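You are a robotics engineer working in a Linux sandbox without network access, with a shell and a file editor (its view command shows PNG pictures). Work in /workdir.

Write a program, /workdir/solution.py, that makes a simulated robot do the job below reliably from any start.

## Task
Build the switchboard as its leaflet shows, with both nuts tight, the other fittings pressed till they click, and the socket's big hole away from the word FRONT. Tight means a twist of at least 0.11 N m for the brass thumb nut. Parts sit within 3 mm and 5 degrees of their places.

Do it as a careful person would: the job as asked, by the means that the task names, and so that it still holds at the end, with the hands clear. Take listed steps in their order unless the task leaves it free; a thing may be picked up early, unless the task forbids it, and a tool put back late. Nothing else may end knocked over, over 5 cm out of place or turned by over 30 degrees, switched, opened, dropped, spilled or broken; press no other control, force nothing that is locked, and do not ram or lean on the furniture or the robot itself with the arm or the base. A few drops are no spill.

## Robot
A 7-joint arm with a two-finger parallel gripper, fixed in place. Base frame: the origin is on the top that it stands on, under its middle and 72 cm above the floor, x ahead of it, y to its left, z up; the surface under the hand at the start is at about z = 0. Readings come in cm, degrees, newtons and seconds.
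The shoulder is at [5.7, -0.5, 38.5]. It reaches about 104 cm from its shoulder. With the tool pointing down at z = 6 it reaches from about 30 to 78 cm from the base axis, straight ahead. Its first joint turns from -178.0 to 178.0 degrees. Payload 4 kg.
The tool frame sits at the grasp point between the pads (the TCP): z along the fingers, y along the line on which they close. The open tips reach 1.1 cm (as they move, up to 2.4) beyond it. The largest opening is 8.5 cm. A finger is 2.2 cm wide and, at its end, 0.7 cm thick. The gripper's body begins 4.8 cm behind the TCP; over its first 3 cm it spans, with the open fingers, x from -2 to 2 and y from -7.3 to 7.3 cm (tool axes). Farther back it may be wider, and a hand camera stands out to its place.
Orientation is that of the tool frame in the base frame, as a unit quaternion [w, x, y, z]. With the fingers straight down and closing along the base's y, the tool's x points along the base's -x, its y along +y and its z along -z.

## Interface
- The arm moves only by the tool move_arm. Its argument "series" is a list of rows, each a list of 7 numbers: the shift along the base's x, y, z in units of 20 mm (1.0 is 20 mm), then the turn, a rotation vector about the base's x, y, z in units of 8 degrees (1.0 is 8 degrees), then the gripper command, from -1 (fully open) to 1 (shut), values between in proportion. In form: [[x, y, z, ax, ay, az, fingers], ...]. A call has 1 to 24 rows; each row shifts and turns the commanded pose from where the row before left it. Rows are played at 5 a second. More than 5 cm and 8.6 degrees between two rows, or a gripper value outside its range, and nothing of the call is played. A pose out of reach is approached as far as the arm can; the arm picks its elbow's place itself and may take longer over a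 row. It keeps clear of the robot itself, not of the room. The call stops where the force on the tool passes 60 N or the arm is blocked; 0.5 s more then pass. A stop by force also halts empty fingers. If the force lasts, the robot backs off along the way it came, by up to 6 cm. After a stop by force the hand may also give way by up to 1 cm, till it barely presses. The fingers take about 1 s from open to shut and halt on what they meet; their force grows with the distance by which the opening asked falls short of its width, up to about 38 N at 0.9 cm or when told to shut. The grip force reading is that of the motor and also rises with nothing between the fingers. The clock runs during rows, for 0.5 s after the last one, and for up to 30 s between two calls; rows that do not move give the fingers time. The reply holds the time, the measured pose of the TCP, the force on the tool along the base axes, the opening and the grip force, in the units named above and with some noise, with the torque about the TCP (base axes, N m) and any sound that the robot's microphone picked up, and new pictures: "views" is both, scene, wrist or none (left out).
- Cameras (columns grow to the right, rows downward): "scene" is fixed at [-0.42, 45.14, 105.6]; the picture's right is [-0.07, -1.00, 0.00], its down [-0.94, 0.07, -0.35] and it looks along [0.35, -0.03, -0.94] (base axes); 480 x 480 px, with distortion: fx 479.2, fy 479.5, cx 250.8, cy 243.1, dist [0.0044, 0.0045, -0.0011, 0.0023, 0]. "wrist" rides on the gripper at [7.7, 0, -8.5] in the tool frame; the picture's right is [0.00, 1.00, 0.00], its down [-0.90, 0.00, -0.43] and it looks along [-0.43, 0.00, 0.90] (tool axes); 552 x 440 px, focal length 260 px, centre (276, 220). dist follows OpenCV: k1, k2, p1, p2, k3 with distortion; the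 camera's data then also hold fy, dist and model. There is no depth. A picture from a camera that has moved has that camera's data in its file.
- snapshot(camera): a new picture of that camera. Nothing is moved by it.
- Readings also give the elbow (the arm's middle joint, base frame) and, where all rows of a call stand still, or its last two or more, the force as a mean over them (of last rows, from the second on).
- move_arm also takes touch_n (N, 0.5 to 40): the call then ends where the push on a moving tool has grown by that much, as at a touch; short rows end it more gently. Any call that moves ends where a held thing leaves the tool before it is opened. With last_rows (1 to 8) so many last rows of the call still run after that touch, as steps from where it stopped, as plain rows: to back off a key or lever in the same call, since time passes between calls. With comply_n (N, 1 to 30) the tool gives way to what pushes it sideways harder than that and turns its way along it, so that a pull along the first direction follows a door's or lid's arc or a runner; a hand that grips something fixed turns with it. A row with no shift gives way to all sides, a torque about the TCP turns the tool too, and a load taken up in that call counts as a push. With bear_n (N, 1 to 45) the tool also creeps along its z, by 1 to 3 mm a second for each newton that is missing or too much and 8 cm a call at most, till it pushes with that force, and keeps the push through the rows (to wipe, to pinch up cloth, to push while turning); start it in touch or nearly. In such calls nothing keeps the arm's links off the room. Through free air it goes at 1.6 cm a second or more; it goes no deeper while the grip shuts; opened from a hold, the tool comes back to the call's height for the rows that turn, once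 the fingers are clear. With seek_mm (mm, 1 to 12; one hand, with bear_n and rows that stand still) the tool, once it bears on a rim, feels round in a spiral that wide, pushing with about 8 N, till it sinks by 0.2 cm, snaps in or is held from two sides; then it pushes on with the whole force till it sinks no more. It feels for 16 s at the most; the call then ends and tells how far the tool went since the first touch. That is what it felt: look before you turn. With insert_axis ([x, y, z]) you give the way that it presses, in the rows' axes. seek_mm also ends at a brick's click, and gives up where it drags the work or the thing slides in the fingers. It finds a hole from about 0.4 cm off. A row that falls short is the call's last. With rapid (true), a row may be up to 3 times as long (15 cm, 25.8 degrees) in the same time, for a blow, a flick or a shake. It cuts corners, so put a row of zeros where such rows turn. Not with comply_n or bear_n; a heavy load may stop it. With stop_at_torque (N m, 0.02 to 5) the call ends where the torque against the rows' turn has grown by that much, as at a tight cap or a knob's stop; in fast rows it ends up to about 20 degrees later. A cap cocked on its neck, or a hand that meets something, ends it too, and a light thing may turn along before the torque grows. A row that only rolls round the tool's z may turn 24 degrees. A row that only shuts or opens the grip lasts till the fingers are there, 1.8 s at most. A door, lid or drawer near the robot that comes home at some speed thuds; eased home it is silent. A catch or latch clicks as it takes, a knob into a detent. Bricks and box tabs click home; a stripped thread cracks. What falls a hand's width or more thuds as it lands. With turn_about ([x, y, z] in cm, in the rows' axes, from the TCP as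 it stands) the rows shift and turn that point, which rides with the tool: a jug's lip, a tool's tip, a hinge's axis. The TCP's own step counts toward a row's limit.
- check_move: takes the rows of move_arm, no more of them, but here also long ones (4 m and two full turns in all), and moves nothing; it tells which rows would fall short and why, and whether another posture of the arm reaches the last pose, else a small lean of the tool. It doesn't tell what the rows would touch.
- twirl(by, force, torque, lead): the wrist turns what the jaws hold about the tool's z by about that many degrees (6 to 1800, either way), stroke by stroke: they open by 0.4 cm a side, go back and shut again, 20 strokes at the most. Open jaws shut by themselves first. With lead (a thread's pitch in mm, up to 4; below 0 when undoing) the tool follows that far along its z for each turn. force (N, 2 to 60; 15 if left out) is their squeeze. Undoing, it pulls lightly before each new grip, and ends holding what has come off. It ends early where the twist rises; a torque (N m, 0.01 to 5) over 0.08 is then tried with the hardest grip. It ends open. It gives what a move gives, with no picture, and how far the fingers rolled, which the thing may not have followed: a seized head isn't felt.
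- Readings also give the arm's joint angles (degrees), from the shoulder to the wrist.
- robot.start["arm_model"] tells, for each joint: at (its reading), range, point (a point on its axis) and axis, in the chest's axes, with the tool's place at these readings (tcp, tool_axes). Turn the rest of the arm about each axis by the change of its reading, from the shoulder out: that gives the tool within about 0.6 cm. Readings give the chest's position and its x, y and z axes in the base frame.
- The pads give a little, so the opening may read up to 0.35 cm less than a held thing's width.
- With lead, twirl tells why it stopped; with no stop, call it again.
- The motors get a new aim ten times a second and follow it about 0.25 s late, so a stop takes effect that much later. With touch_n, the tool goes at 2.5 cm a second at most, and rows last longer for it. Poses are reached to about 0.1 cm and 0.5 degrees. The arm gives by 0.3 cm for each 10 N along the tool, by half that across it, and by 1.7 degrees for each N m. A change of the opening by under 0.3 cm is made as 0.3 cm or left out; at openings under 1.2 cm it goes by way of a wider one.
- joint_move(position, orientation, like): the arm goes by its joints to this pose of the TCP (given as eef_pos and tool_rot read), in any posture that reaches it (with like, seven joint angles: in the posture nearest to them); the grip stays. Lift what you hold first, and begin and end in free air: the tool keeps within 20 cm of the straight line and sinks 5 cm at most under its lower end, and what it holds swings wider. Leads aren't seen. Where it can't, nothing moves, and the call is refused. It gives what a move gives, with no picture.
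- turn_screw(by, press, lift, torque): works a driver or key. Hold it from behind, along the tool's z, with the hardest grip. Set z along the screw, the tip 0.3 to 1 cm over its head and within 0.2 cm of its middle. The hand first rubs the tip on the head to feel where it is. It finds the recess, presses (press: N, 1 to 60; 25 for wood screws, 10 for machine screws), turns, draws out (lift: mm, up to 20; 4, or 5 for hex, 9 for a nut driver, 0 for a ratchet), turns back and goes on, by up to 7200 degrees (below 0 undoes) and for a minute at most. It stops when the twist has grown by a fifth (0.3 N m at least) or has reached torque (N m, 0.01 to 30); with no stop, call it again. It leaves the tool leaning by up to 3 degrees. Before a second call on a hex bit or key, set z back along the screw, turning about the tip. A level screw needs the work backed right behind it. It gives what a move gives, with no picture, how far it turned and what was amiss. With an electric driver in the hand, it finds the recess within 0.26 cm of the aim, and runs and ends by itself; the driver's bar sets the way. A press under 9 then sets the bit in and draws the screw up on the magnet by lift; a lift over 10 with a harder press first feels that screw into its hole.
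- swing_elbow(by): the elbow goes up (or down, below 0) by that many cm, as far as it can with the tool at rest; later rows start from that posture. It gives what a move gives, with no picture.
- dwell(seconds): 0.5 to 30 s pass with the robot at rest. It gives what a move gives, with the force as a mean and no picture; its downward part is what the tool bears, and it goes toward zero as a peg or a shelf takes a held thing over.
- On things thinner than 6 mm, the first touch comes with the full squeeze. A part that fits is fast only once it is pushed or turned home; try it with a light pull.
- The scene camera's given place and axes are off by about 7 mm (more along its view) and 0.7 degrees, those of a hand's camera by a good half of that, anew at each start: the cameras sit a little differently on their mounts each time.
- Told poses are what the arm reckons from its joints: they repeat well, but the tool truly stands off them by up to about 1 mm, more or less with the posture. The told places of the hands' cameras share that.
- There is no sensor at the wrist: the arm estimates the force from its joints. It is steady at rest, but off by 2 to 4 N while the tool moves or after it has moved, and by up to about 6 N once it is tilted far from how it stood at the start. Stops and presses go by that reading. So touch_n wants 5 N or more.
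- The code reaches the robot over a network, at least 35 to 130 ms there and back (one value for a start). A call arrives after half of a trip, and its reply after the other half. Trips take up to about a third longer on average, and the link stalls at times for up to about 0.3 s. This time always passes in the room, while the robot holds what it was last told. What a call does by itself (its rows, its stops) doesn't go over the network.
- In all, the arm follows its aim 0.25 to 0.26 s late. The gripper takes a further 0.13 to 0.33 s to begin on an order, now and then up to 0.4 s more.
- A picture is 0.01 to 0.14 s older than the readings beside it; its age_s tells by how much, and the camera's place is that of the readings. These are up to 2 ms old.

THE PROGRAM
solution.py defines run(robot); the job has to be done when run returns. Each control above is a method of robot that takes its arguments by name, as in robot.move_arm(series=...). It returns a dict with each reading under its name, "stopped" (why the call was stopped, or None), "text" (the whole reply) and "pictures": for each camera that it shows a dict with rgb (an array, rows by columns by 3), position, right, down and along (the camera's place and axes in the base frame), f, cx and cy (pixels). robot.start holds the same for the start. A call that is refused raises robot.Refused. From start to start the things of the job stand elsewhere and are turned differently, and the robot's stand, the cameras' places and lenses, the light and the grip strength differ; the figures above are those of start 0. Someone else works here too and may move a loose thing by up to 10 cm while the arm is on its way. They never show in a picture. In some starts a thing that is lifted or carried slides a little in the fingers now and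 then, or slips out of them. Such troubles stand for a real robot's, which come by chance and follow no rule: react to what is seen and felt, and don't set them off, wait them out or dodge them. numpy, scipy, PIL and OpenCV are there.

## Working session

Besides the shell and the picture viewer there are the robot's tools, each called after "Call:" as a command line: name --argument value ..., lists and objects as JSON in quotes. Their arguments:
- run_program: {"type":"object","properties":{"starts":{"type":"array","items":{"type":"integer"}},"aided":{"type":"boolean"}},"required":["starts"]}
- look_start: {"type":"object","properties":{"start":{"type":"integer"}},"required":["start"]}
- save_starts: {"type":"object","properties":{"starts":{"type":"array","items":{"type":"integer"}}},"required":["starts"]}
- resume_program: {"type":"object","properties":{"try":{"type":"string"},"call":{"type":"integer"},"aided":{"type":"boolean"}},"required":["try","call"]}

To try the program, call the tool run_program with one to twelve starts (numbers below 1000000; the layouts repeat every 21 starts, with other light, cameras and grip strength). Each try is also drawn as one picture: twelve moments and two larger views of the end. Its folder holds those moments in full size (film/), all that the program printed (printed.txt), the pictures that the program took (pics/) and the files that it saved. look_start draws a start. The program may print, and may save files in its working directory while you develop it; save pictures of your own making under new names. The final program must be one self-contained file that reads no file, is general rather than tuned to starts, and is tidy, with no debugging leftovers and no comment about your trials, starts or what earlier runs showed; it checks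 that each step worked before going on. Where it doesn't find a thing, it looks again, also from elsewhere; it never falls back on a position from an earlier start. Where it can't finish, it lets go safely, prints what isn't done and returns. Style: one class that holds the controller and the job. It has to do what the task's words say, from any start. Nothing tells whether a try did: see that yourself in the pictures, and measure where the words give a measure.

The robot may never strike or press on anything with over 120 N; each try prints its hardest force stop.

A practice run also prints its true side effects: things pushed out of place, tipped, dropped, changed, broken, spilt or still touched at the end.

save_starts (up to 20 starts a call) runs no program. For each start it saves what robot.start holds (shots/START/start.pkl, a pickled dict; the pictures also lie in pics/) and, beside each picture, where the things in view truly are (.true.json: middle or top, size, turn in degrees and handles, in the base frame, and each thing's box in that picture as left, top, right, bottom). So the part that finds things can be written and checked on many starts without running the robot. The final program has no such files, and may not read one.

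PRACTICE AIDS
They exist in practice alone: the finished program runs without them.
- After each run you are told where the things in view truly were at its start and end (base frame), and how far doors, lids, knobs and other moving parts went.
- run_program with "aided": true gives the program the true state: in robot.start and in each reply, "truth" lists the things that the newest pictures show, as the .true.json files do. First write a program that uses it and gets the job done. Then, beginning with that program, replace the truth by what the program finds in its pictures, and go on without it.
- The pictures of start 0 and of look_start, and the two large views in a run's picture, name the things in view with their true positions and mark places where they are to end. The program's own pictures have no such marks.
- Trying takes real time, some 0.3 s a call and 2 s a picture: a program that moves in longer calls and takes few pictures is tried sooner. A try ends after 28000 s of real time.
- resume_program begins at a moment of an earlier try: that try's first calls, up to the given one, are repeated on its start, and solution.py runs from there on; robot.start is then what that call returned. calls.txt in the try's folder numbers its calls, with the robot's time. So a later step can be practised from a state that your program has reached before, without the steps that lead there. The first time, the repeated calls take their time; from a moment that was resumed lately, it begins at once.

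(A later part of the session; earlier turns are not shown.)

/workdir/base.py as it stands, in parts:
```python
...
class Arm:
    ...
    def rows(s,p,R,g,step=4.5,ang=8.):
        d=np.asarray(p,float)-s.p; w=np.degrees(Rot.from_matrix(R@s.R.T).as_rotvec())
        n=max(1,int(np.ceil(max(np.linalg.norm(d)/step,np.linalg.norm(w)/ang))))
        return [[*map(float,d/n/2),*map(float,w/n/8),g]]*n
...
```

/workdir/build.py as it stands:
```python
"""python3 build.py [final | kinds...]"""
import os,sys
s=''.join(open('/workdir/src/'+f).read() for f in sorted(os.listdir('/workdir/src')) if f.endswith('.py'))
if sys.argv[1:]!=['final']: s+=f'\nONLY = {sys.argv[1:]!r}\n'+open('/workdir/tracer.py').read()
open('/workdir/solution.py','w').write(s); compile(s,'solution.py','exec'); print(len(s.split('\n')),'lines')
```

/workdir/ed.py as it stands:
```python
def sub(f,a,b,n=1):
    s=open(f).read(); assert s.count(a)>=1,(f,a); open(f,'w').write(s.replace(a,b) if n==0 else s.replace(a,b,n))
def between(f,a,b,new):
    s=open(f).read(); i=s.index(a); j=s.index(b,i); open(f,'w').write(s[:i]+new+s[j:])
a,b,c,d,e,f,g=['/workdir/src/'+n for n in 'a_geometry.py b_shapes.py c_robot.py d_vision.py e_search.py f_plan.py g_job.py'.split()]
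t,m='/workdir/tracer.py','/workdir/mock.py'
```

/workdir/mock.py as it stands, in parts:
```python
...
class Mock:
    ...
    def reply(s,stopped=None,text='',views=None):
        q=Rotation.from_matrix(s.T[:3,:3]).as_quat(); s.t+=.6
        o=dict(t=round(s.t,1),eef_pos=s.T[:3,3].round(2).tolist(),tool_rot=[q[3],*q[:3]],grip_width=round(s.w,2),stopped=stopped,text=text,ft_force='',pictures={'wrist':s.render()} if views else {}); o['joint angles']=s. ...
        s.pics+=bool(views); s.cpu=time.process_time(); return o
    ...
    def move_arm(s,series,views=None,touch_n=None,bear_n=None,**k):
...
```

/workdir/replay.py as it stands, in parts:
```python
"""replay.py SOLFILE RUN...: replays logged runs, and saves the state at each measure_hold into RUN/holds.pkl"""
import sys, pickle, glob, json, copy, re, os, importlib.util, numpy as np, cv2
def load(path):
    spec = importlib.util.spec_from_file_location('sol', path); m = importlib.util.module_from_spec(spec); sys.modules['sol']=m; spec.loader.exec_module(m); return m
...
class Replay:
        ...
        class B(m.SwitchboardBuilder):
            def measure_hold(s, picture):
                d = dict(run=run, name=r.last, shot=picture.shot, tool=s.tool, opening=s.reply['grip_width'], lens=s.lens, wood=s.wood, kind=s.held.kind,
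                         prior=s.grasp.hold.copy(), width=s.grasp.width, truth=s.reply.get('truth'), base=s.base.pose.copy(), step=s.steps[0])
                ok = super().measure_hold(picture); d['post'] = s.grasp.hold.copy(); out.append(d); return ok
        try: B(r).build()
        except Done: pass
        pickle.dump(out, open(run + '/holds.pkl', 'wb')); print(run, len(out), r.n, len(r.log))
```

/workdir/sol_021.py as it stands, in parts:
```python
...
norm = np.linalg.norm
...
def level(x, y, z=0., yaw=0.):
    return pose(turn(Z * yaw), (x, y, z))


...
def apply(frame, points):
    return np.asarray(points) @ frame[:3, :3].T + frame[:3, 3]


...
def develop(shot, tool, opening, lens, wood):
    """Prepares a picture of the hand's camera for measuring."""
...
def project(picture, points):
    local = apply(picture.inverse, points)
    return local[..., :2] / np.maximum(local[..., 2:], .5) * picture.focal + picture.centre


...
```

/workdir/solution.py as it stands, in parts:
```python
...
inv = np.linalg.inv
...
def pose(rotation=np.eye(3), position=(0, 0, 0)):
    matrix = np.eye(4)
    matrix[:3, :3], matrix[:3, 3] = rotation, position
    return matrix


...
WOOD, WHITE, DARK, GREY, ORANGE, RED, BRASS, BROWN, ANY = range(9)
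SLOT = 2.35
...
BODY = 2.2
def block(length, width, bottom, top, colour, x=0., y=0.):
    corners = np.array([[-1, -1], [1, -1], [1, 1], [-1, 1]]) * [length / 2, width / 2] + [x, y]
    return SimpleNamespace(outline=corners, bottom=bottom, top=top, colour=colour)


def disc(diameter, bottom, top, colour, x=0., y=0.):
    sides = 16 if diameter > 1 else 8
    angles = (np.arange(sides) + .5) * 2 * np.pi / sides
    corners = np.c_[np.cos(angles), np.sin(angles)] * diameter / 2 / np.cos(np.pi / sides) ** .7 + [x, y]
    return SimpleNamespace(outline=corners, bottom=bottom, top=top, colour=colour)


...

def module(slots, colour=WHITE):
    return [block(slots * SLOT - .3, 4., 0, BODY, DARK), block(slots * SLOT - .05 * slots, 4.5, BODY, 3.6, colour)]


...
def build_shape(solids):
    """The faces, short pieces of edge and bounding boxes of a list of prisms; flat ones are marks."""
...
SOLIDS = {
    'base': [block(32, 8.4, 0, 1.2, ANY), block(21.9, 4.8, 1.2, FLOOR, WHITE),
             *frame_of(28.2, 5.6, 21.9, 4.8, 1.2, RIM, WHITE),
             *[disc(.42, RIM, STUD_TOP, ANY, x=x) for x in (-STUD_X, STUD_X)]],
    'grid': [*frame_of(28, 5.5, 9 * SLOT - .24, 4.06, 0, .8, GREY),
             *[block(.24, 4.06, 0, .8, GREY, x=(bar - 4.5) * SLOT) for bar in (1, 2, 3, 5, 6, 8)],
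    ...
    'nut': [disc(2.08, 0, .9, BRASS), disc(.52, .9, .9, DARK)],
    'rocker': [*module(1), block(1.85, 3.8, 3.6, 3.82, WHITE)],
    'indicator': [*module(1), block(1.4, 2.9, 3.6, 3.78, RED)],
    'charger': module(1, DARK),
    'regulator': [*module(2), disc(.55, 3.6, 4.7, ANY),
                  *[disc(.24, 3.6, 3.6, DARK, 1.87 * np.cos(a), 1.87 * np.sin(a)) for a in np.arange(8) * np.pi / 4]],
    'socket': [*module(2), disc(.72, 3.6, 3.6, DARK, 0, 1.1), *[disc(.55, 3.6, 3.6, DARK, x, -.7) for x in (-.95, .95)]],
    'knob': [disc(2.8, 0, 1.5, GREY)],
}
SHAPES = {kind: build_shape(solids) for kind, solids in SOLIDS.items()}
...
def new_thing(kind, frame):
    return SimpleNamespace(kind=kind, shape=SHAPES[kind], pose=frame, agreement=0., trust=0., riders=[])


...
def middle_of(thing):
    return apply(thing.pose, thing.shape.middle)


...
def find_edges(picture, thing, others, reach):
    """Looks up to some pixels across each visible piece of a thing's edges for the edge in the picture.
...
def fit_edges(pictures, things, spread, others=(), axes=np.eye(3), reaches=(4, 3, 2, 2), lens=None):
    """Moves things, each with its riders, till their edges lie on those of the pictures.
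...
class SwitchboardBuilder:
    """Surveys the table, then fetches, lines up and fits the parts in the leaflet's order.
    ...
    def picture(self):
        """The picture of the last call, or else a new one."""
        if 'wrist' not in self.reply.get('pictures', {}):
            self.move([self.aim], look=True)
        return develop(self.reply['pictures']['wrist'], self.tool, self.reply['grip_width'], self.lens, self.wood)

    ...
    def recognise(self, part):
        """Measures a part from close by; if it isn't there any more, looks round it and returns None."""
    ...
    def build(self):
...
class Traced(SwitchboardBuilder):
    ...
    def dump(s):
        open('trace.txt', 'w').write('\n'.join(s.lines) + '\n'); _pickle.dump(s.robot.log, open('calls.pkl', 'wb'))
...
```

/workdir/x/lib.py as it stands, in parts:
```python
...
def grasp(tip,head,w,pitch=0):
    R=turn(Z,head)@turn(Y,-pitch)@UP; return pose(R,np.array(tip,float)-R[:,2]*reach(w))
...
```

View /workdir/v/a.png

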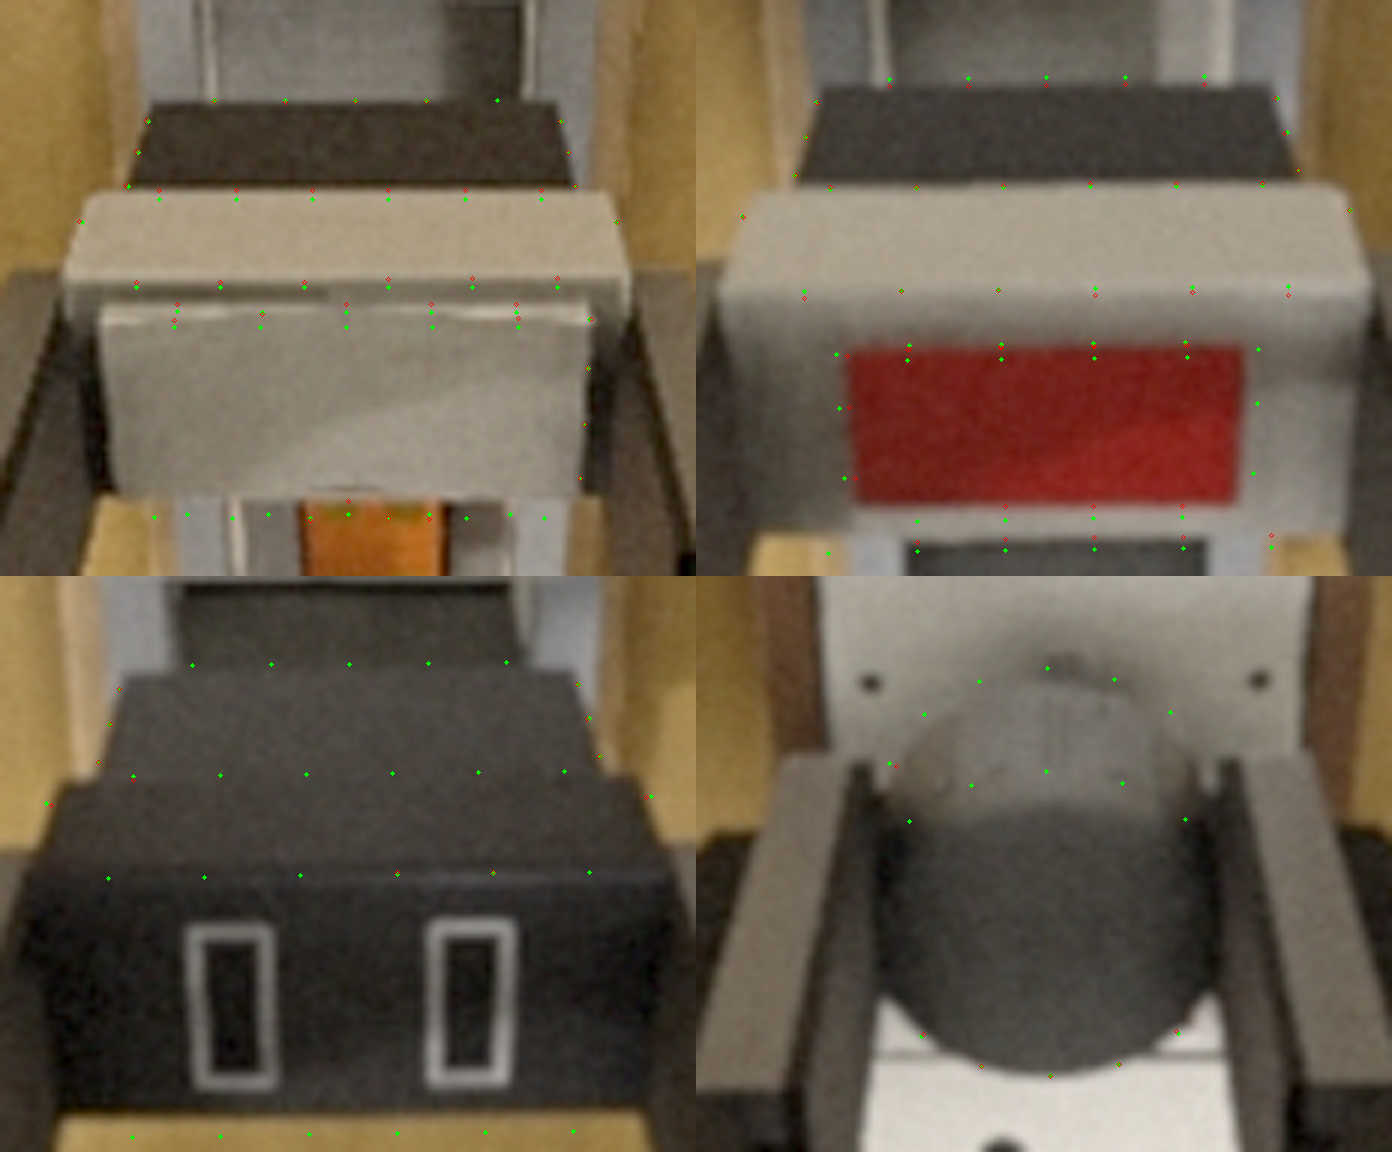

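```bash
cd /workdir && python3 - <<'EOF'
import pickle,glob,json
S={}
for f in glob.glob('runs/021*/calls.pkl'):
    for n,k,o in pickle.load(open(f,'rb')):
        for t in o.get('truth') or []:
            S.setdefault(t['name'],{}).setdefault((tuple(t['size']),t.get('tilt')),0); S[t['name']][(tuple(t['size']),t.get('tilt'))]+=1
for k,v in S.items(): print(k,sorted(v.items(),key=lambda x:-x[1])[:3])
EOF
grep -h "take() -> True" runs/021*/trace.txt runs/019*/trace.txt | awk '{print $6}' | sort | uniq -c | tr '\n' ' '
```

```text
switchboard base [(((32.0, 8.4, 7.4), 0), 931)]
grid frame [(((28.0, 5.5, 0.8), 0), 929), (((28.0, 5.5, 0.8), 1), 2)]
terminal block [(((5.4, 2.2, 1.5), 0), 909), (((5.4, 2.2, 1.5), 4), 9), (((5.4, 2.2, 1.5), 2), 5)]
brass thumb nut [(((2.1, 2.1, 0.9), 0), 1850), (((2.1, 2.1, 0.9), 1), 8), (((2.1, 2.1, 0.9), 4), 2)]
rocker module [(((2.3, 4.5, 3.9), 87), 1516), (((2.3, 4.5, 3.9), 0), 1029), (((2.3, 4.5, 3.9), 64), 105)]
fan regulator module [(((4.6, 4.5, 4.6), 0), 930), (((4.6, 4.5, 4.6), 1), 1)]
red indicator module [(((2.3, 4.5, 3.8), 87), 780), (((2.3, 4.5, 3.8), 0), 143), (((2.3, 4.5, 3.8), 1), 6)]
socket module [(((4.6, 4.5, 3.6), 0), 927), (((4.6, 4.5, 3.6), 1), 2), (((4.6, 4.5, 3.6), 2), 2)]
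black charger module [(((2.3, 4.5, 3.6), 87), 875), (((2.3, 4.5, 3.6), 0), 52), (((2.3, 4.5, 3.6), 1), 4)]
cover plate [(((28.6, 5.8, 1.3), 0), 931)]
regulator knob [(((2.8, 2.8, 1.5), 0), 928), (((2.8, 2.8, 1.5), 1), 3)]
switchboard leaflet [(((42.0, 19.3, 26.5), 0), 469)]
ball top [(((3.4, 3.4, 3.2), 0), 126)]
steel thumb nut [(((2.3, 2.3, 0.9), 0), 768)]
arcade stick leaflet [(((42.0, 19.3, 26.5), 0), 4)]
shaft sleeve [(((1.8, 1.8, 3.3), 0), 12)]
dust washer [(((4.2, 4.0, 1.1), 0), 37)]
arcade stick case [(((27.0, 17.6, 6.4), 0), 8)]
joystick unit [(((5.2, 11.6, 7.6), 0), 3)]
battery pack [(((5.4, 3.0, 3.3), 0), 4)]
      1 w1.91       3 w1.92       1 w1.94       1 w1.95       2 w1.96       1 w2.0       2 w2.05       3 w2.08       5 w2.56       3 w2.57       1 w2.75       1 w3.81       1 w3.87       2 w3.88       2 w3.89       3 w4.47      28 w4.48       5 w4.49       3 w4.51       1 w4.67       1 w4.68       6 w5.4       1 w5.41       1 w5.81 
```

```bash
cd /workdir && cat > h3.py <<'EOF'
import pickle, glob, sys, numpy as np, cv2
from replay import load
from scipy.signal import find_peaks
m = load('sol_021.py'); np.set_printoptions(precision=2, suppress=True, linewidth=200)
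D = {d['run'][5:] + ':' + d['name'][:3]: d for f in sorted(glob.glob('runs/*/holds.pkl')) for d in pickle.load(open(f, 'rb'))}
for key, d in D.items():
    if d['kind'] not in m.NARROW + m.WIDE + ('knob',) or key.startswith('021_start2') and int(key[-3:]) > 260: continue
    P = m.develop(d['shot'], d['tool'], d['opening'], d['lens'], d['wood'])
    T = d['tool'] @ d['prior']
    if (T[:3, 0] @ d['tool'][:3, 0]) < 0: T = T @ m.level(0, 0, 0, 180)
    hw = 1.15 if d['kind'] in m.NARROW else 2.3
    E = np.array([(hw - .125, 0, 0), (hw, 0, 2.2), (hw, 0, 3.6), (-hw, 0, 3.6)]) if d['kind'] != 'knob' else np.array([(1.4, 0, 0), (1.4, 0, 1.5), (-1.4, 0, 1.5)])
    px = m.project(P, m.apply(T, E))
    c = int(px[:, 0].mean()); w = 22 if d['kind'] != 'knob' else 4
    prof = cv2.resize(P.rgb[:, c - w:c + w].astype(np.float32).mean(1, keepdims=True), None, fx=1, fy=10, interpolation=cv2.INTER_CUBIC)[:, 0]
    g = np.linalg.norm(prof[10:] - prof[:-10], axis=1); pk = find_peaks(g, height=5, prominence=3)[0]; rows = (pk + 5 + .5) / 10 - .5
    out = []
    for r in px[:, 1]:
        near = np.abs(rows - r) < 6
        out.append(' '.join(f'{a - r:+.1f}({b:.0f})' for a, b in zip(rows[near], g[pk][near])))
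    print(key[1:], d['kind'][:3], f"p{np.degrees(d['prior'][0, 2]):.0f}", ' | '.join(out))
EOF
python3 h3.py
```

```text
19_start0:145 roc p-0 -3.2(5) +0.0(41) | -4.8(5) -2.2(77) | -1.1(21) +2.8(10) +5.5(6) | -2.8(67) +4.4(6)
19_start0:173 roc p-0 +0.9(31) | -0.6(80) +2.3(5) | -0.8(18) +3.8(19) | -2.4(36) +0.6(47)
19_start0:212 roc p-0 +0.4(15) | -0.4(77) +2.5(7) | -0.6(17) +3.7(7) | -2.0(22) +1.4(35)
19_start7:144 roc p-0 +1.4(69) +4.0(5) | -2.5(7) +0.1(92) +3.0(5) | +0.4(32) +4.5(18) | -4.0(12) -1.7(89)
19_start7:193 roc p-0 -5.1(7) +1.1(51) | -0.7(99) +2.0(10) | -0.6(43) +3.9(24) | -2.4(60) -0.1(8) +2.1(56) +4.2(6)
21_start0:168 roc p-8 -2.3(35) | -2.2(68) | -1.9(19) +3.3(23) | -3.7(48) +3.8(49)
21_start0:201 roc p0 -1.7(21) | -5.8(74) -2.9(5) | -3.3(14) -0.8(16) | -5.8(10) +0.2(36)
21_start0:246 roc p-0 -1.4(21) +2.4(15) | +0.1(81) | +0.5(26) +4.7(20) | -0.6(62) +5.3(59)
21_start0:264 reg p0 -0.5(23) | -1.7(86) +1.2(5) | -2.2(12) +0.9(7) | -2.3(21) -0.8(29) +1.6(70)
21_start0:307 ind p0 +0.5(28) | -1.6(68) | -1.1(20) +4.3(14) | -2.9(60) -0.4(8) +4.9(62)
21_start0:338 soc p-0  |  | +5.8(21) | +5.9(10)
21_start0:373 cha p-0 +1.3(8) |  | -2.4(8) -0.2(8) +1.8(12) | -2.6(52)
21_start0:407 kno p0 -4.0(17) +1.0(21) +4.1(7) | +3.1(18) | -5.8(6) -1.4(109) +1.5(5)
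21_start2:140 roc p-0 -4.2(6) -1.9(54) +0.4(5) | -4.0(110) | -4.2(57) -0.2(54) +1.5(23) | -5.2(47)
21_start2:259 roc p0 +1.1(12) | +0.2(91) +2.2(9) | +0.4(35) +2.4(9) +4.1(25) | -3.7(10) -2.8(11) -1.5(47)
21_start6:162 roc p0 -1.2(26) | -3.0(66) | -2.8(31) +1.2(32) +3.9(16) | -4.2(31)
21_start6:196 roc p0 -3.2(12) |  | -4.6(11) | -1.2(10) +4.7(29)
21_start6:197 roc p0 +2.2(10) | -0.4(61) | -0.1(27) +4.2(10) | -0.8(13) +4.5(9)
21_start6:242 roc p0 -1.5(11) | -3.2(59) | -2.7(19) +1.3(9) | -4.1(12) +4.4(30)
21_start6:259 reg p-8 +0.9(7) | -1.4(64) | +0.6(13) | -4.8(11) -1.1(89) +3.8(49)
```

```bash
cd /workdir && python3 - <<'EOF'
s=open('replay.py').read()
s=s.replace("""        try: B(r).build()""","""            def recognise(s, part):
                seen = super().recognise(part)
                if seen:
                    P = s.picture(); recs.append(dict(run=run, name=r.last, shot=P.shot, tool=s.tool, opening=s.reply['grip_width'], lens=s.lens, wood=s.wood, kind=seen.kind, pose=seen.pose.copy(), truth=s.reply.get('truth')))
                return seen
        recs = []
        try: B(r).build()""").replace("pickle.dump(out, open(run + '/holds.pkl', 'wb'));","pickle.dump(out, open(run + '/holds.pkl', 'wb')); pickle.dump(recs, open(run + '/recs.pkl', 'wb'));")
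open('replay.py','w').write(s)
EOF
(python3 replay.py runs/019_start0/solution.py runs/019_start0 runs/019_start1 runs/019_start7 runs/019_start12 & python3 replay.py sol_021.py runs/021_start0 runs/021_start2 runs/021_start6; wait) 2>&1 | grep "^runs" | tr '\n' ';'
cat > h4.py <<'EOF'
import pickle, glob, sys, numpy as np, cv2
from replay import load
m = load('sol_021.py'); np.set_printoptions(precision=3, suppress=True, linewidth=200)
H = [d for f in sorted(glob.glob('runs/*/holds.pkl')) for d in pickle.load(open(f, 'rb'))]
R = [d for f in sorted(glob.glob('runs/*/recs.pkl')) for d in pickle.load(open(f, 'rb'))]
skip = {'021_start0:201', '021_start6:196', '021_start6:197', '021_start0:338'}
H = [d for d in H if d['run'][5:] + ':' + d['name'][:3] not in skip and not ('start2' in d['run'] and int(d['name'][:3]) > 260)]
for d in H + R: d['P'] = m.develop(d['shot'], d['tool'], d['opening'], d['lens'], d['wood'])
def solve(kinds, par, label, use):
    data = [d for d in use if d['kind'] in kinds]
    par = np.array(par, float); n = par.size
    for d in data: d['T'] = d['pose'] if 'pose' in d else d['tool'] @ d['prior']
    for it in range(6):
        A = np.eye(n) / .1 ** 2; b = np.zeros(n); rms = []
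        for d in data:
            sol = [m.block(2 * p[0], 2 * p[1], p[2], p[3], s.colour) for p, s in zip(par, m.SOLIDS[d['kind']])]
            sh = m.build_shape(sol); P = d['P']
            th = m.new_thing(d['kind'], d['T']); th.shape = sh
            spread, axes = (np.array(m.ON_TABLE), np.eye(3)) if 'pose' in d else (np.array((.3, .1, .002, .1, .3, .6)), d['tool'][:3, :3])
            if 'pose' in d: spread[2:5] = .002, .02, .02
            m.fit_edges([P], [th], spread, axes=axes, reaches=(4, 3, 2) if it == 0 else (2,)); d['T'] = th.pose
            loc, pix, ac, w = m.find_edges(P, th, [], 3 if it < 3 else 2)
            pts = m.apply(th.pose, loc); seen = m.apply(P.inverse, pts)
            miss = ((m.project(P, pts) - pix) * ac).sum(1)
            slope = np.c_[ac, -(ac * seen[:, :2]).sum(1) / seen[:, 2]] * P.focal / seen[:, 2:]; push = slope @ P.camera[:3, :3].T
            Jp = np.c_[push @ axes, np.radians(np.cross(pts - m.middle_of(th), push)) @ axes]
            pl = push @ th.pose[:3, :3]; Js = np.zeros((len(miss), n))
            own = sh.owner[np.linalg.norm((sh.start + sh.end)[None] / 2 - loc[:, None], axis=2).argmin(1)] if len(loc) else []
            for i, (p, o) in enumerate(zip(loc, own)):
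                for k in (0, 1):
                    if abs(abs(p[k]) - par[o, k]) < 1e-6: Js[i, 4 * o + k] = pl[i, k] * np.sign(p[k])
                for k in (2, 3):
                    if abs(p[2] - par[o, k]) < 1e-6: Js[i, 4 * o + k] = pl[i, 2]
            W = w / (1 + (miss / .8) ** 2)
            Hpp = Jp.T @ (Jp * W[:, None]) + np.diag(1 / spread ** 2); Hps = Jp.T @ (Js * W[:, None]); K = np.linalg.solve(Hpp, Hps)
            A += Js.T @ (Js * W[:, None]) - Hps.T @ K; b += Js.T @ (W * miss) - K.T @ (Jp.T @ (W * miss)); rms.append(th.agreement)
        tie = np.zeros(n); tie[3], tie[6] = 1, -1; A += 1e6 * np.outer(tie, tie)
        if len(par) > 2: tie = np.zeros(n); tie[7], tie[10] = 1, -1; A += 1e6 * np.outer(tie, tie)
        par = par - np.linalg.solve(A, b).reshape(par.shape)
        if it in (0, 5): print(label, len(data), 'agree', np.mean(rms).round(2), end=' ')
    print('\n', (par * [2, 2, 1, 1]).ravel(), '\n sd', np.sqrt(np.diag(np.linalg.inv(A))).round(2))
N = [(1.025, 2, 0, 2.2), (1.15, 2.25, 2.2, 3.6)]
solve(('rocker',), N + [(.925, 1.9, 3.6, 3.82)], 'rocker', H + R)
solve(('rocker',), N + [(.925, 1.9, 3.6, 3.82)], 'rocker table', R)
solve(('rocker',), N + [(.925, 1.9, 3.6, 3.82)], 'rocker hold', H)
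solve(('indicator',), N + [(.7, 1.45, 3.6, 3.78)], 'ind', H + R)
solve(('charger',), N, 'charger', H + R)
solve(m.WIDE, [(2.2, 2, 0, 2.2), (2.3, 2.25, 2.2, 3.6)], 'wide', H + R)
EOF
python3 h4.py
```

```text
runs/019_start0 8 269 269;runs/019_start1 4 78 90;runs/019_start7 7 190 190;runs/019_start12 4 118 132;runs/021_start0 14 374 374;runs/021_start2 14 286 286;runs/021_start6 11 271 271;Traceback (most recent call last):
  File "/workdir/h4.py", line 43, in <module>
    solve(('rocker',), N + [(.925, 1.9, 3.6, 3.82)], 'rocker', H + R)
    ~~~~~^^^^^^^^^^^^^^^^^^^^^^^^^^^^^^^^^^^^^^^^^^^^^^^^^^^^^^^^^^^^
  File "/workdir/h4.py", line 17, in solve
    sh = m.build_shape(sol); P = d['P']
  File "/workdir/sol_021.py", line 123, in build_shape
    faces += [(upper, Z, index)] + [(lower, -Z, index)] * (solid.top > solid.bottom)
                                   ~~~~~~~~~~~~~~~~~~~~~^~~~~~~~~~~~~~~~~~~~~~~~~~~~
TypeError: can't multiply sequence by non-int of type 'numpy.bool'
```

```bash
cd /workdir && sed -i 's/m.block(2 \* p\[0\], 2 \* p\[1\], p\[2\], p\[3\], s.colour)/m.block(2 * p[0], 2 * p[1], float(p[2]), float(p[3]), s.colour)/' h4.py && python3 h4.py
```

```text
rocker 45 agree 0.72 rocker 45 agree 0.79 
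 [1.852 3.987 0.101 2.213 2.232 4.487 2.212 3.605 1.794 3.807 3.606 3.833] 
 sd [0.01 0.01 0.03 0.02 0.   0.   0.02 0.02 0.   0.01 0.02 0.02]
rocker table 34 agree 0.76 rocker table 34 agree 0.8 
 [1.846 3.98  0.175 2.291 2.242 4.479 2.291 3.674 1.808 3.795 3.675 3.914] 
 sd [0.01 0.01 0.03 0.03 0.01 0.01 0.03 0.03 0.01 0.01 0.03 0.03]
rocker hold 11 agree 0.62 rocker hold 11 agree 0.79 
 [ 1.703  4.037 -0.055  2.199  2.19   4.474  2.199  3.623  1.774  3.807  3.623  3.847] 
 sd [0.05 0.02 0.09 0.04 0.01 0.01 0.04 0.04 0.01 0.02 0.04 0.04]
ind 7 agree 0.68 ind 7 agree 0.82 
 [1.898 3.973 0.118 2.189 2.249 4.488 2.189 3.606 1.33  2.744 3.607 3.712] 
 sd [0.03 0.02 0.05 0.04 0.01 0.01 0.04 0.04 0.01 0.01 0.04 0.04]
charger 3 agree 0.59 charger 3 agree 0.76 
 [1.978 3.947 0.243 2.255 2.129 4.411 2.255 3.607] 
 sd [0.05 0.02 0.08 0.06 0.02 0.02 0.06 0.06]
wide 7 agree 0.81 wide 7 agree 0.85 
 [4.327 3.993 0.112 2.151 4.599 4.494 2.151 3.571] 
 sd [0.04 0.02 0.09 0.05 0.01 0.01 0.05 0.05]
```

```bash
cd /workdir && cat > /tmp/e1.py <<'EOF'
from ed import *
sub(b, """def module(slots, colour=WHITE):
    return [block(slots * SLOT - .3, 4., 0, BODY, DARK), block(slots * SLOT - .05 * slots, 4.5, BODY, 3.6, colour)]
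""", """def module(length, colour=WHITE):
    return [block(length - .43, 3.99, 0, BODY, DARK), block(length, 4.48, BODY, 3.6, colour)]
""")
sub(b, "[*module(1), block(1.85, 3.8, 3.6, 3.82, WHITE)]", "[*module(2.23), block(1.8, 3.8, 3.6, 3.83, WHITE)]")
sub(b, "[*module(1), block(1.4, 2.9, 3.6, 3.78, RED)]", "[*module(2.23), block(1.33, 2.74, 3.6, 3.72, RED)]")
sub(b, "module(1, DARK)", "module(2.23, DARK)")
sub(b, "module(2)", "module(4.59)", 0)
sub(b, "[disc(2.8, 0, 1.5, GREY)]", "[disc(2.66, 0, 1.5, GREY)]")
EOF
PYTHONPATH=. python3 /tmp/e1.py && python3 build.py && cat > h5.py <<'EOF'
import pickle, glob, numpy as np, sys
from types import SimpleNamespace as NS
from replay import load
m = load('solution.py'); np.set_printoptions(precision=2, suppress=True, linewidth=200)
NAME = dict(rocker='rocker', regulator='fan reg', indicator='red ind', socket='socket', charger='black ch', cover='cover', knob='regulator knob', nut='brass', terminal='terminal', grid='grid')
D = [d for f in sorted(glob.glob('runs/*/holds.pkl')) for d in pickle.load(open(f, 'rb'))]
E = {}
for d in D:
    if not d['truth'] or (sys.argv[1:] and d['kind'] not in sys.argv[1:]): continue
    mid = m.SHAPES[d['kind']].middle
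    p = m.apply(d['tool'] @ d['prior'], mid)
    t = min([t for t in d['truth'] if t['name'].startswith(NAME[d['kind']])], key=lambda t: np.linalg.norm(np.array(t['centre']) - p))
    tr = m.apply(np.linalg.inv(d['tool']), np.array(t['centre']))
    s = NS(tool=d['tool'], grasp=NS(width=d['width'], hold=d['prior'].copy()), held=m.new_thing(d['kind'], d['tool'] @ d['prior']))
    m.SwitchboardBuilder.measure_hold(s, m.develop(d['shot'], d['tool'], d['opening'], d['lens'], d['wood']))
    print(d['run'][6:], d['name'][:3], d['kind'][:6].ljust(6), 'true-prior', tr - m.apply(d['prior'], mid), 'post-true', m.apply(s.grasp.hold, mid) - tr, f"pitch {np.degrees(s.grasp.hold[0,2]-d['prior'][0,2]):.1f} ag {s.held.agreement:.2f}")
EOF
python3 h5.py rocker indicator charger regulator socket knob
```

```text
1786 lines
19_start0 145 rocker true-prior [ 0.06  0.03 -0.11] post-true [ 0.08 -0.05  0.09] pitch -0.2 ag 0.00
19_start0 173 rocker true-prior [-0.09  0.06 -0.05] post-true [ 0.15 -0.05  0.08] pitch -0.3 ag 0.00
19_start0 212 rocker true-prior [-0.08 -0.06 -0.02] post-true [0.11 0.04 0.04] pitch 0.2 ag 0.00
19_start7 144 rocker true-prior [-0.   -0.07 -0.01] post-true [0.01 0.03 0.06] pitch -0.5 ag 0.00
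19_start7 193 rocker true-prior [-0.02 -0.05  0.04] post-true [0.05 0.02 0.04] pitch -0.2 ag 0.00
21_start0 168 rocker true-prior [-0.04 -0.02 -0.06] post-true [0.19 0.   0.13] pitch -2.2 ag 0.00
21_start0 201 rocker true-prior [-0.11 -0.02  0.34] post-true [ 0.17 -0.02  0.12] pitch 1.1 ag 0.00
21_start0 246 rocker true-prior [-0.09  0.05 -0.02] post-true [ 0.12 -0.08 -0.01] pitch 0.3 ag 0.00
21_start0 264 regula true-prior [-0.1   0.07 -0.05] post-true [ 0.19 -0.09  0.03] pitch -0.8 ag 0.00
21_start0 307 indica true-prior [-0.02  0.01 -0.04] post-true [ 0.12 -0.01  0.05] pitch -0.2 ag 0.00
21_start0 338 socket true-prior [-0.17 -0.04 -0.02] post-true [-0.09  0.06 -0.06] pitch -0.3 ag 0.00
21_start0 373 charge true-prior [-0.07 -0.    0.03] post-true [ 0.13 -0.02  0.06] pitch -1.4 ag 0.00
21_start0 407 knob   true-prior [-0.16  0.06 -0.04] post-true [ 0.18 -0.07  0.03] pitch -0.5 ag 0.00
21_start2 140 rocker true-prior [ 0.16 -0.05 -0.01] post-true [-0.01  0.01  0.18] pitch -0.9 ag 0.00
21_start2 259 rocker true-prior [-0.09 -0.03  0.02] post-true [ 0.1  -0.01  0.03] pitch -0.7 ag 0.00
21_start2 267 rocker true-prior [-0.02 -0.06 -0.23] post-true [0.06 0.07 0.07] pitch 2.4 ag 0.00
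21_start2 274 rocker true-prior [-0.09  0.01 -0.33] post-true [ 0.1  -0.    0.08] pitch 4.9 ag 0.00
21_start2 275 rocker true-prior [-0.04 -0.02 -0.21] post-true [0.14 0.01 0.04] pitch 1.3 ag 0.00
21_start2 295 rocker true-prior [-0.06 -0.1  -0.07] post-true [0.04 0.01 0.15] pitch -0.2 ag 0.00
21_start2 302 rocker true-prior [-0.05 -0.01 -0.35] post-true [0.08 0.04 0.15] pitch 3.9 ag 0.00
21_start2 303 rocker true-prior [ 0.01  0.06 -0.26] post-true [ 0.08 -0.03  0.15] pitch 1.1 ag 0.00
21_start2 310 rocker true-prior [-0.    0.01 -0.23] post-true [ 0.09 -0.    0.08] pitch 0.3 ag 0.00
21_start6 162 rocker true-prior [ 0.02 -0.03 -0.05] post-true [0.11 0.05 0.17] pitch -0.5 ag 0.00
21_start6 196 rocker true-prior [ 0.04 -0.    0.46] post-true [0.12 0.   0.01] pitch 1.1 ag 0.00
21_start6 197 rocker true-prior [-0.02 -0.02 -0.07] post-true [ 0.08 -0.01  0.02] pitch 0.5 ag 0.00
21_start6 242 rocker true-prior [ 0.08 -0.05 -0.04] post-true [0.1  0.04 0.09] pitch -0.8 ag 0.00
21_start6 259 regula true-prior [-0.07 -0.03 -0.  ] post-true [ 0.17  0.01 -0.04] pitch -0.9 ag 0.00
```

```bash
cd /workdir && sed -n 139,146p runs/021_start2/calls.txt | cut -c1-150; cat > solution.py <<'EOF'
import numpy as np
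def run(robot):
    def mv(rows, **k):
        o = robot.move_arm(series=rows, **k)
        print(k, o['eef_pos'], o['ft_force'], o['grip_width'], o['t'], ' | '.join(l for l in o['text'].split('\n') if not l.startswith(('t:', 'eef', 'tool_rot', 'ft_', 'mom', 'grip', 'finger', 'joint', 'elbow', 'chest', 'mean'))))
        return o
    z = [0, 0, 0, 0, 0, 0, 1]
    print(robot.start['eef_pos'])
    p0 = np.array(robot.start['eef_pos']); p0[2] += .5
    def back(o, off):
        p = np.array(o['eef_pos'])
        mv([[0, 0, (p0[2] - p[2]) / 8, 0, 0, 0, 1]] * 4 + [[*((p0 + off - p)[:2] / 2), 0, 0, 0, 0, 1]] + [z] * 2)
        return mv([[0, 0, -.125, 0, 0, 0, 1]] * 6, touch_n=7)
    o = mv([z] * 2, bear_n=10, seek_mm=3, insert_axis=[0, 0, -1])
    for off in ([0, .15, 0], [.2, -.15, 0], [-.15, -.45, 0]):
        o = back(o, np.array(off))
        o = mv([z] * 2, bear_n=10, seek_mm=4, insert_axis=[0, 0, -1])
    mv([z], views='wrist')
EOF
```

```text
139 625.3 s move_arm
140 626.8 s check_move
141 632.2 s move_arm
142 635.0 s move_arm
143 635.7 s check_move
144 639.8 s move_arm
145 641.3 s check_move
146 646.7 s move_arm
```

Call:
resume_program --try "021_start2" --call 143

```text
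start 2: the program ran to its end; ended at 700 s after 11 calls; force stops 0; side effects: none; picture: runs/022_start2/film.png
truly, at the start (base frame, cm): switchboard base middle [29.7, 32.5, 3.7], turned -89.0 degrees; grid frame middle [15.8, 30.6, 0.4], turned -102.0 degrees; terminal block middle [33.5, 60.7, 0.8], turned 175.0 degrees; brass thumb nut middle [24.6, 59.5, 0.5], turned -93.0 degrees; brass thumb nut middle [33.6, 2.7, 0.5], turned 40.0 degrees; rocker module middle [15.1, 62.0, 1.1], turned -56.0 degrees; rocker module middle [33.0, 75.2, 1.1], turned 49.0 degrees; rocker module middle [51.0, 7.3, 1.1], turned 25.0 degrees; fan regulator module middle [11.9, 73.1, 2.3], turned 11.0 degrees; red indicator module middle [40.1, 9.7, 1.1], turned 39.0 degrees; socket module middle [17.9, 50.9, 1.8], turned 142.0 degrees; black charger module middle [25.1, 65.3, 1.1], turned -90.0 degrees; cover plate middle [41.6, 28.8, 0.7], turned -90.0 degrees; regulator knob middle [42.7, 74.6, 0.8], turned -69.0 degrees; switchboard leaflet middle [56.7, 40.4, 13.3], turned -88.0 degrees
truly, at the end (base frame, cm): switchboard base middle [29.7, 32.5, 3.7], turned -89.0 degrees; grid frame middle [29.8, 32.5, 6.0], turned -89.0 degrees; terminal block middle [29.7, 32.5, 2.4], turned 92.0 degrees; brass thumb nut middle [30.0, 20.1, 6.8], turned -143.0 degrees; brass thumb nut middle [29.5, 44.9, 6.8], turned 79.0 degrees; rocker module middle [15.1, 62.0, 1.1], turned -56.0 degrees; rocker module middle [33.0, 75.2, 1.1], turned 49.0 degrees; rocker module middle [29.6, 41.3, 7.3], turned -89.0 degrees; fan regulator module middle [11.9, 73.1, 2.3], turned 11.0 degrees; red indicator module middle [40.1, 9.7, 1.1], turned 39.0 degrees; socket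 module middle [17.9, 50.9, 1.8], turned 142.0 degrees; black charger module middle [25.1, 65.3, 1.1], turned -90.0 degrees; cover plate middle [41.6, 28.8, 0.7], turned -90.0 degrees; regulator knob middle [42.7, 74.6, 0.8], turned -69.0 degrees; battery pack middle [21.8, -54.3, 1.7], turned -90.0 degrees; arcade stick case middle [29.0, -25.5, 3.2], turned -90.0 degrees
[13.29, -42.29, 17.34]
{'bear_n': 10, 'seek_mm': 3, 'insert_axis': [0, 0, -1]} [13.25, -42.28, 9.35] [-0.3, -0.6, 1.3] 0.0 649.6 
{} [13.31, -42.18, 17.77] [-0.8, 0.9, -0.5] 0.0 651.7 
{'touch_n': 7} [13.3, -42.15, 16.25] [-0.8, 0.4, -0.2] 0.0 653.5 
{'bear_n': 10, 'seek_mm': 4, 'insert_axis': [0, 0, -1]} [13.29, -42.16, 8.32] [-1.6, -0.9, 1.1] 0.0 666.1 
{} [13.52, -42.47, 17.77] [-1.5, -0.1, 1.1] 0.0 668.4 
{'touch_n': 7} [13.51, -42.44, 16.3] [0.8, -0.5, 1.1] 0.0 670.1 
{'bear_n': 10, 'seek_mm': 4, 'insert_axis': [0, 0, -1]} [13.49, -42.46, 8.29] [0.1, -1.2, 0.7] 0.0 682.8 
{} [13.16, -42.66, 17.88] [-0.2, 0.5, 0.6] 0.0 684.9 
{'touch_n': 7} [13.14, -42.69, 16.3] [-0.4, -0.7, -0.5] 0.0 686.8 
{'bear_n': 10, 'seek_mm': 4, 'insert_axis': [0, 0, -1]} [13.17, -42.7, 8.29] [-0.8, 0.4, 0.3] 0.0 699.4 
{'views': 'wrist'} [13.16, -42.7, 8.29] [-0.7, 0.3, 0.6] 0.0 700.2
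```

Call:
resume_program --try "021_start2" --call 116

```text
start 2: the program ran to its end; ended at 635 s after 11 calls; force stops 0; side effects: sw rocker2 is still touched; picture: runs/023_start2/film.png
truly, at the start (base frame, cm): switchboard base middle [29.7, 32.5, 3.7], turned -89.0 degrees; grid frame middle [15.8, 30.6, 0.4], turned -102.0 degrees; terminal block middle [33.5, 60.7, 0.8], turned 175.0 degrees; brass thumb nut middle [24.6, 59.5, 0.5], turned -93.0 degrees; brass thumb nut middle [33.6, 2.7, 0.5], turned 40.0 degrees; rocker module middle [15.1, 62.0, 1.1], turned -56.0 degrees; rocker module middle [33.0, 75.2, 1.1], turned 49.0 degrees; rocker module middle [51.0, 7.3, 1.1], turned 25.0 degrees; fan regulator module middle [11.9, 73.1, 2.3], turned 11.0 degrees; red indicator module middle [40.1, 9.7, 1.1], turned 39.0 degrees; socket module middle [17.9, 50.9, 1.8], turned 142.0 degrees; black charger module middle [25.1, 65.3, 1.1], turned -90.0 degrees; cover plate middle [41.6, 28.8, 0.7], turned -90.0 degrees; regulator knob middle [42.7, 74.6, 0.8], turned -69.0 degrees; switchboard leaflet middle [56.7, 40.4, 13.3], turned -88.0 degrees
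truly, at the end (base frame, cm): switchboard base middle [29.9, 32.4, 3.7], turned -89.0 degrees; grid frame middle [29.9, 32.4, 6.0], turned -89.0 degrees; terminal block middle [29.9, 32.4, 2.4], turned 91.0 degrees; brass thumb nut middle [30.1, 20.0, 6.8], turned -143.0 degrees; brass thumb nut middle [29.7, 44.8, 6.8], turned 79.0 degrees; rocker module middle [15.1, 62.0, 1.1], turned -56.0 degrees; rocker module middle [33.0, 75.2, 1.1], turned 49.0 degrees; rocker module middle [29.8, 41.7, 6.3], turned -89.0 degrees; fan regulator module middle [11.9, 73.1, 2.3], turned 11.0 degrees; red indicator module middle [40.1, 9.7, 1.1], turned 39.0 degrees; socket module middle [17.9, 50.9, 1.8], turned 142.0 degrees; black charger module middle [25.1, 65.3, 1.1], turned -90.0 degrees; cover plate middle [41.6, 28.8, 0.7], turned -90.0 degrees; regulator knob middle [42.7, 74.6, 0.8], turned -69.0 degrees; switchboard leaflet middle [56.7, 40.4, 13.3], turned -88.0 degrees; steel thumb nut middle [28.8, -1.5, 0.5], turned -90.0 degrees
[29.59, 41.8, 11.07]
{'bear_n': 10, 'seek_mm': 3, 'insert_axis': [0, 0, -1]} [29.57, 41.5, 8.98] [-0.7, -1.1, 2.6] 4.47 590.8 the tool went since the first touch: [-0.01, -0.34, -2.07] | stopped in row 2: it sank and bears again, or is held from two sides; the commanded pose is now the measured one
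{} [29.63, 41.98, 11.56] [0.7, -1.1, -0.8] 4.47 592.8 
{'touch_n': 7} [29.65, 41.98, 11.08] [-0.4, -0.6, 1.3] 4.47 594.3 stopped in row 4: the force on the tool changed by as much as was asked; the commanded pose now lies on the row's line, as far along as the tool got
{'bear_n': 10, 'seek_mm': 4, 'insert_axis': [0, 0, -1]} [29.57, 41.51, 8.97] [-0.3, -2.0, 1.6] 4.47 601.3 the tool went since the first touch: [-0.1, -0.47, -2.09] | stopped in row 2: it sank and bears again, or is held from two sides; the commanded pose is now the measured one
{} [29.83, 41.67, 11.49] [-0.6, -0.3, 0.9] 4.47 603.3 
{'touch_n': 7} [29.85, 41.63, 11.01] [-0.2, -1.7, 2.2] 4.47 604.9 stopped in row 5: the force on the tool changed by as much as was asked; the commanded pose now lies on the row's line, as far along as the tool got
{'bear_n': 10, 'seek_mm': 4, 'insert_axis': [0, 0, -1]} [29.55, 41.47, 8.98] [-0.2, 0.2, 2.4] 4.47 612.3 the tool went since the first touch: [-0.31, -0.18, -2.02] | stopped in row 2: it sank and bears again, or is held from two sides; the commanded pose is now the measured one
{} [29.5, 41.34, 11.58] [0.4, -0.8, -0.4] 4.47 614.3 
{'touch_n': 7} [29.48, 41.4, 10.05] [-1.1, -0.7, -0.2] 4.47 616.2 
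{'bear_n': 10, 'seek_mm': 4, 'insert_axis': [0, 0, -1]} [29.74, 41.27, 8.95] [2.8, 10.2, 3.7] 4.47 634.1 the tool went since the first touch: [0.22, -0.2, 0.02]
{'views': 'wrist'} [29.73, 41.27, 8.95] [2.7, 10.1, 3.6] 4.47 634.9
```

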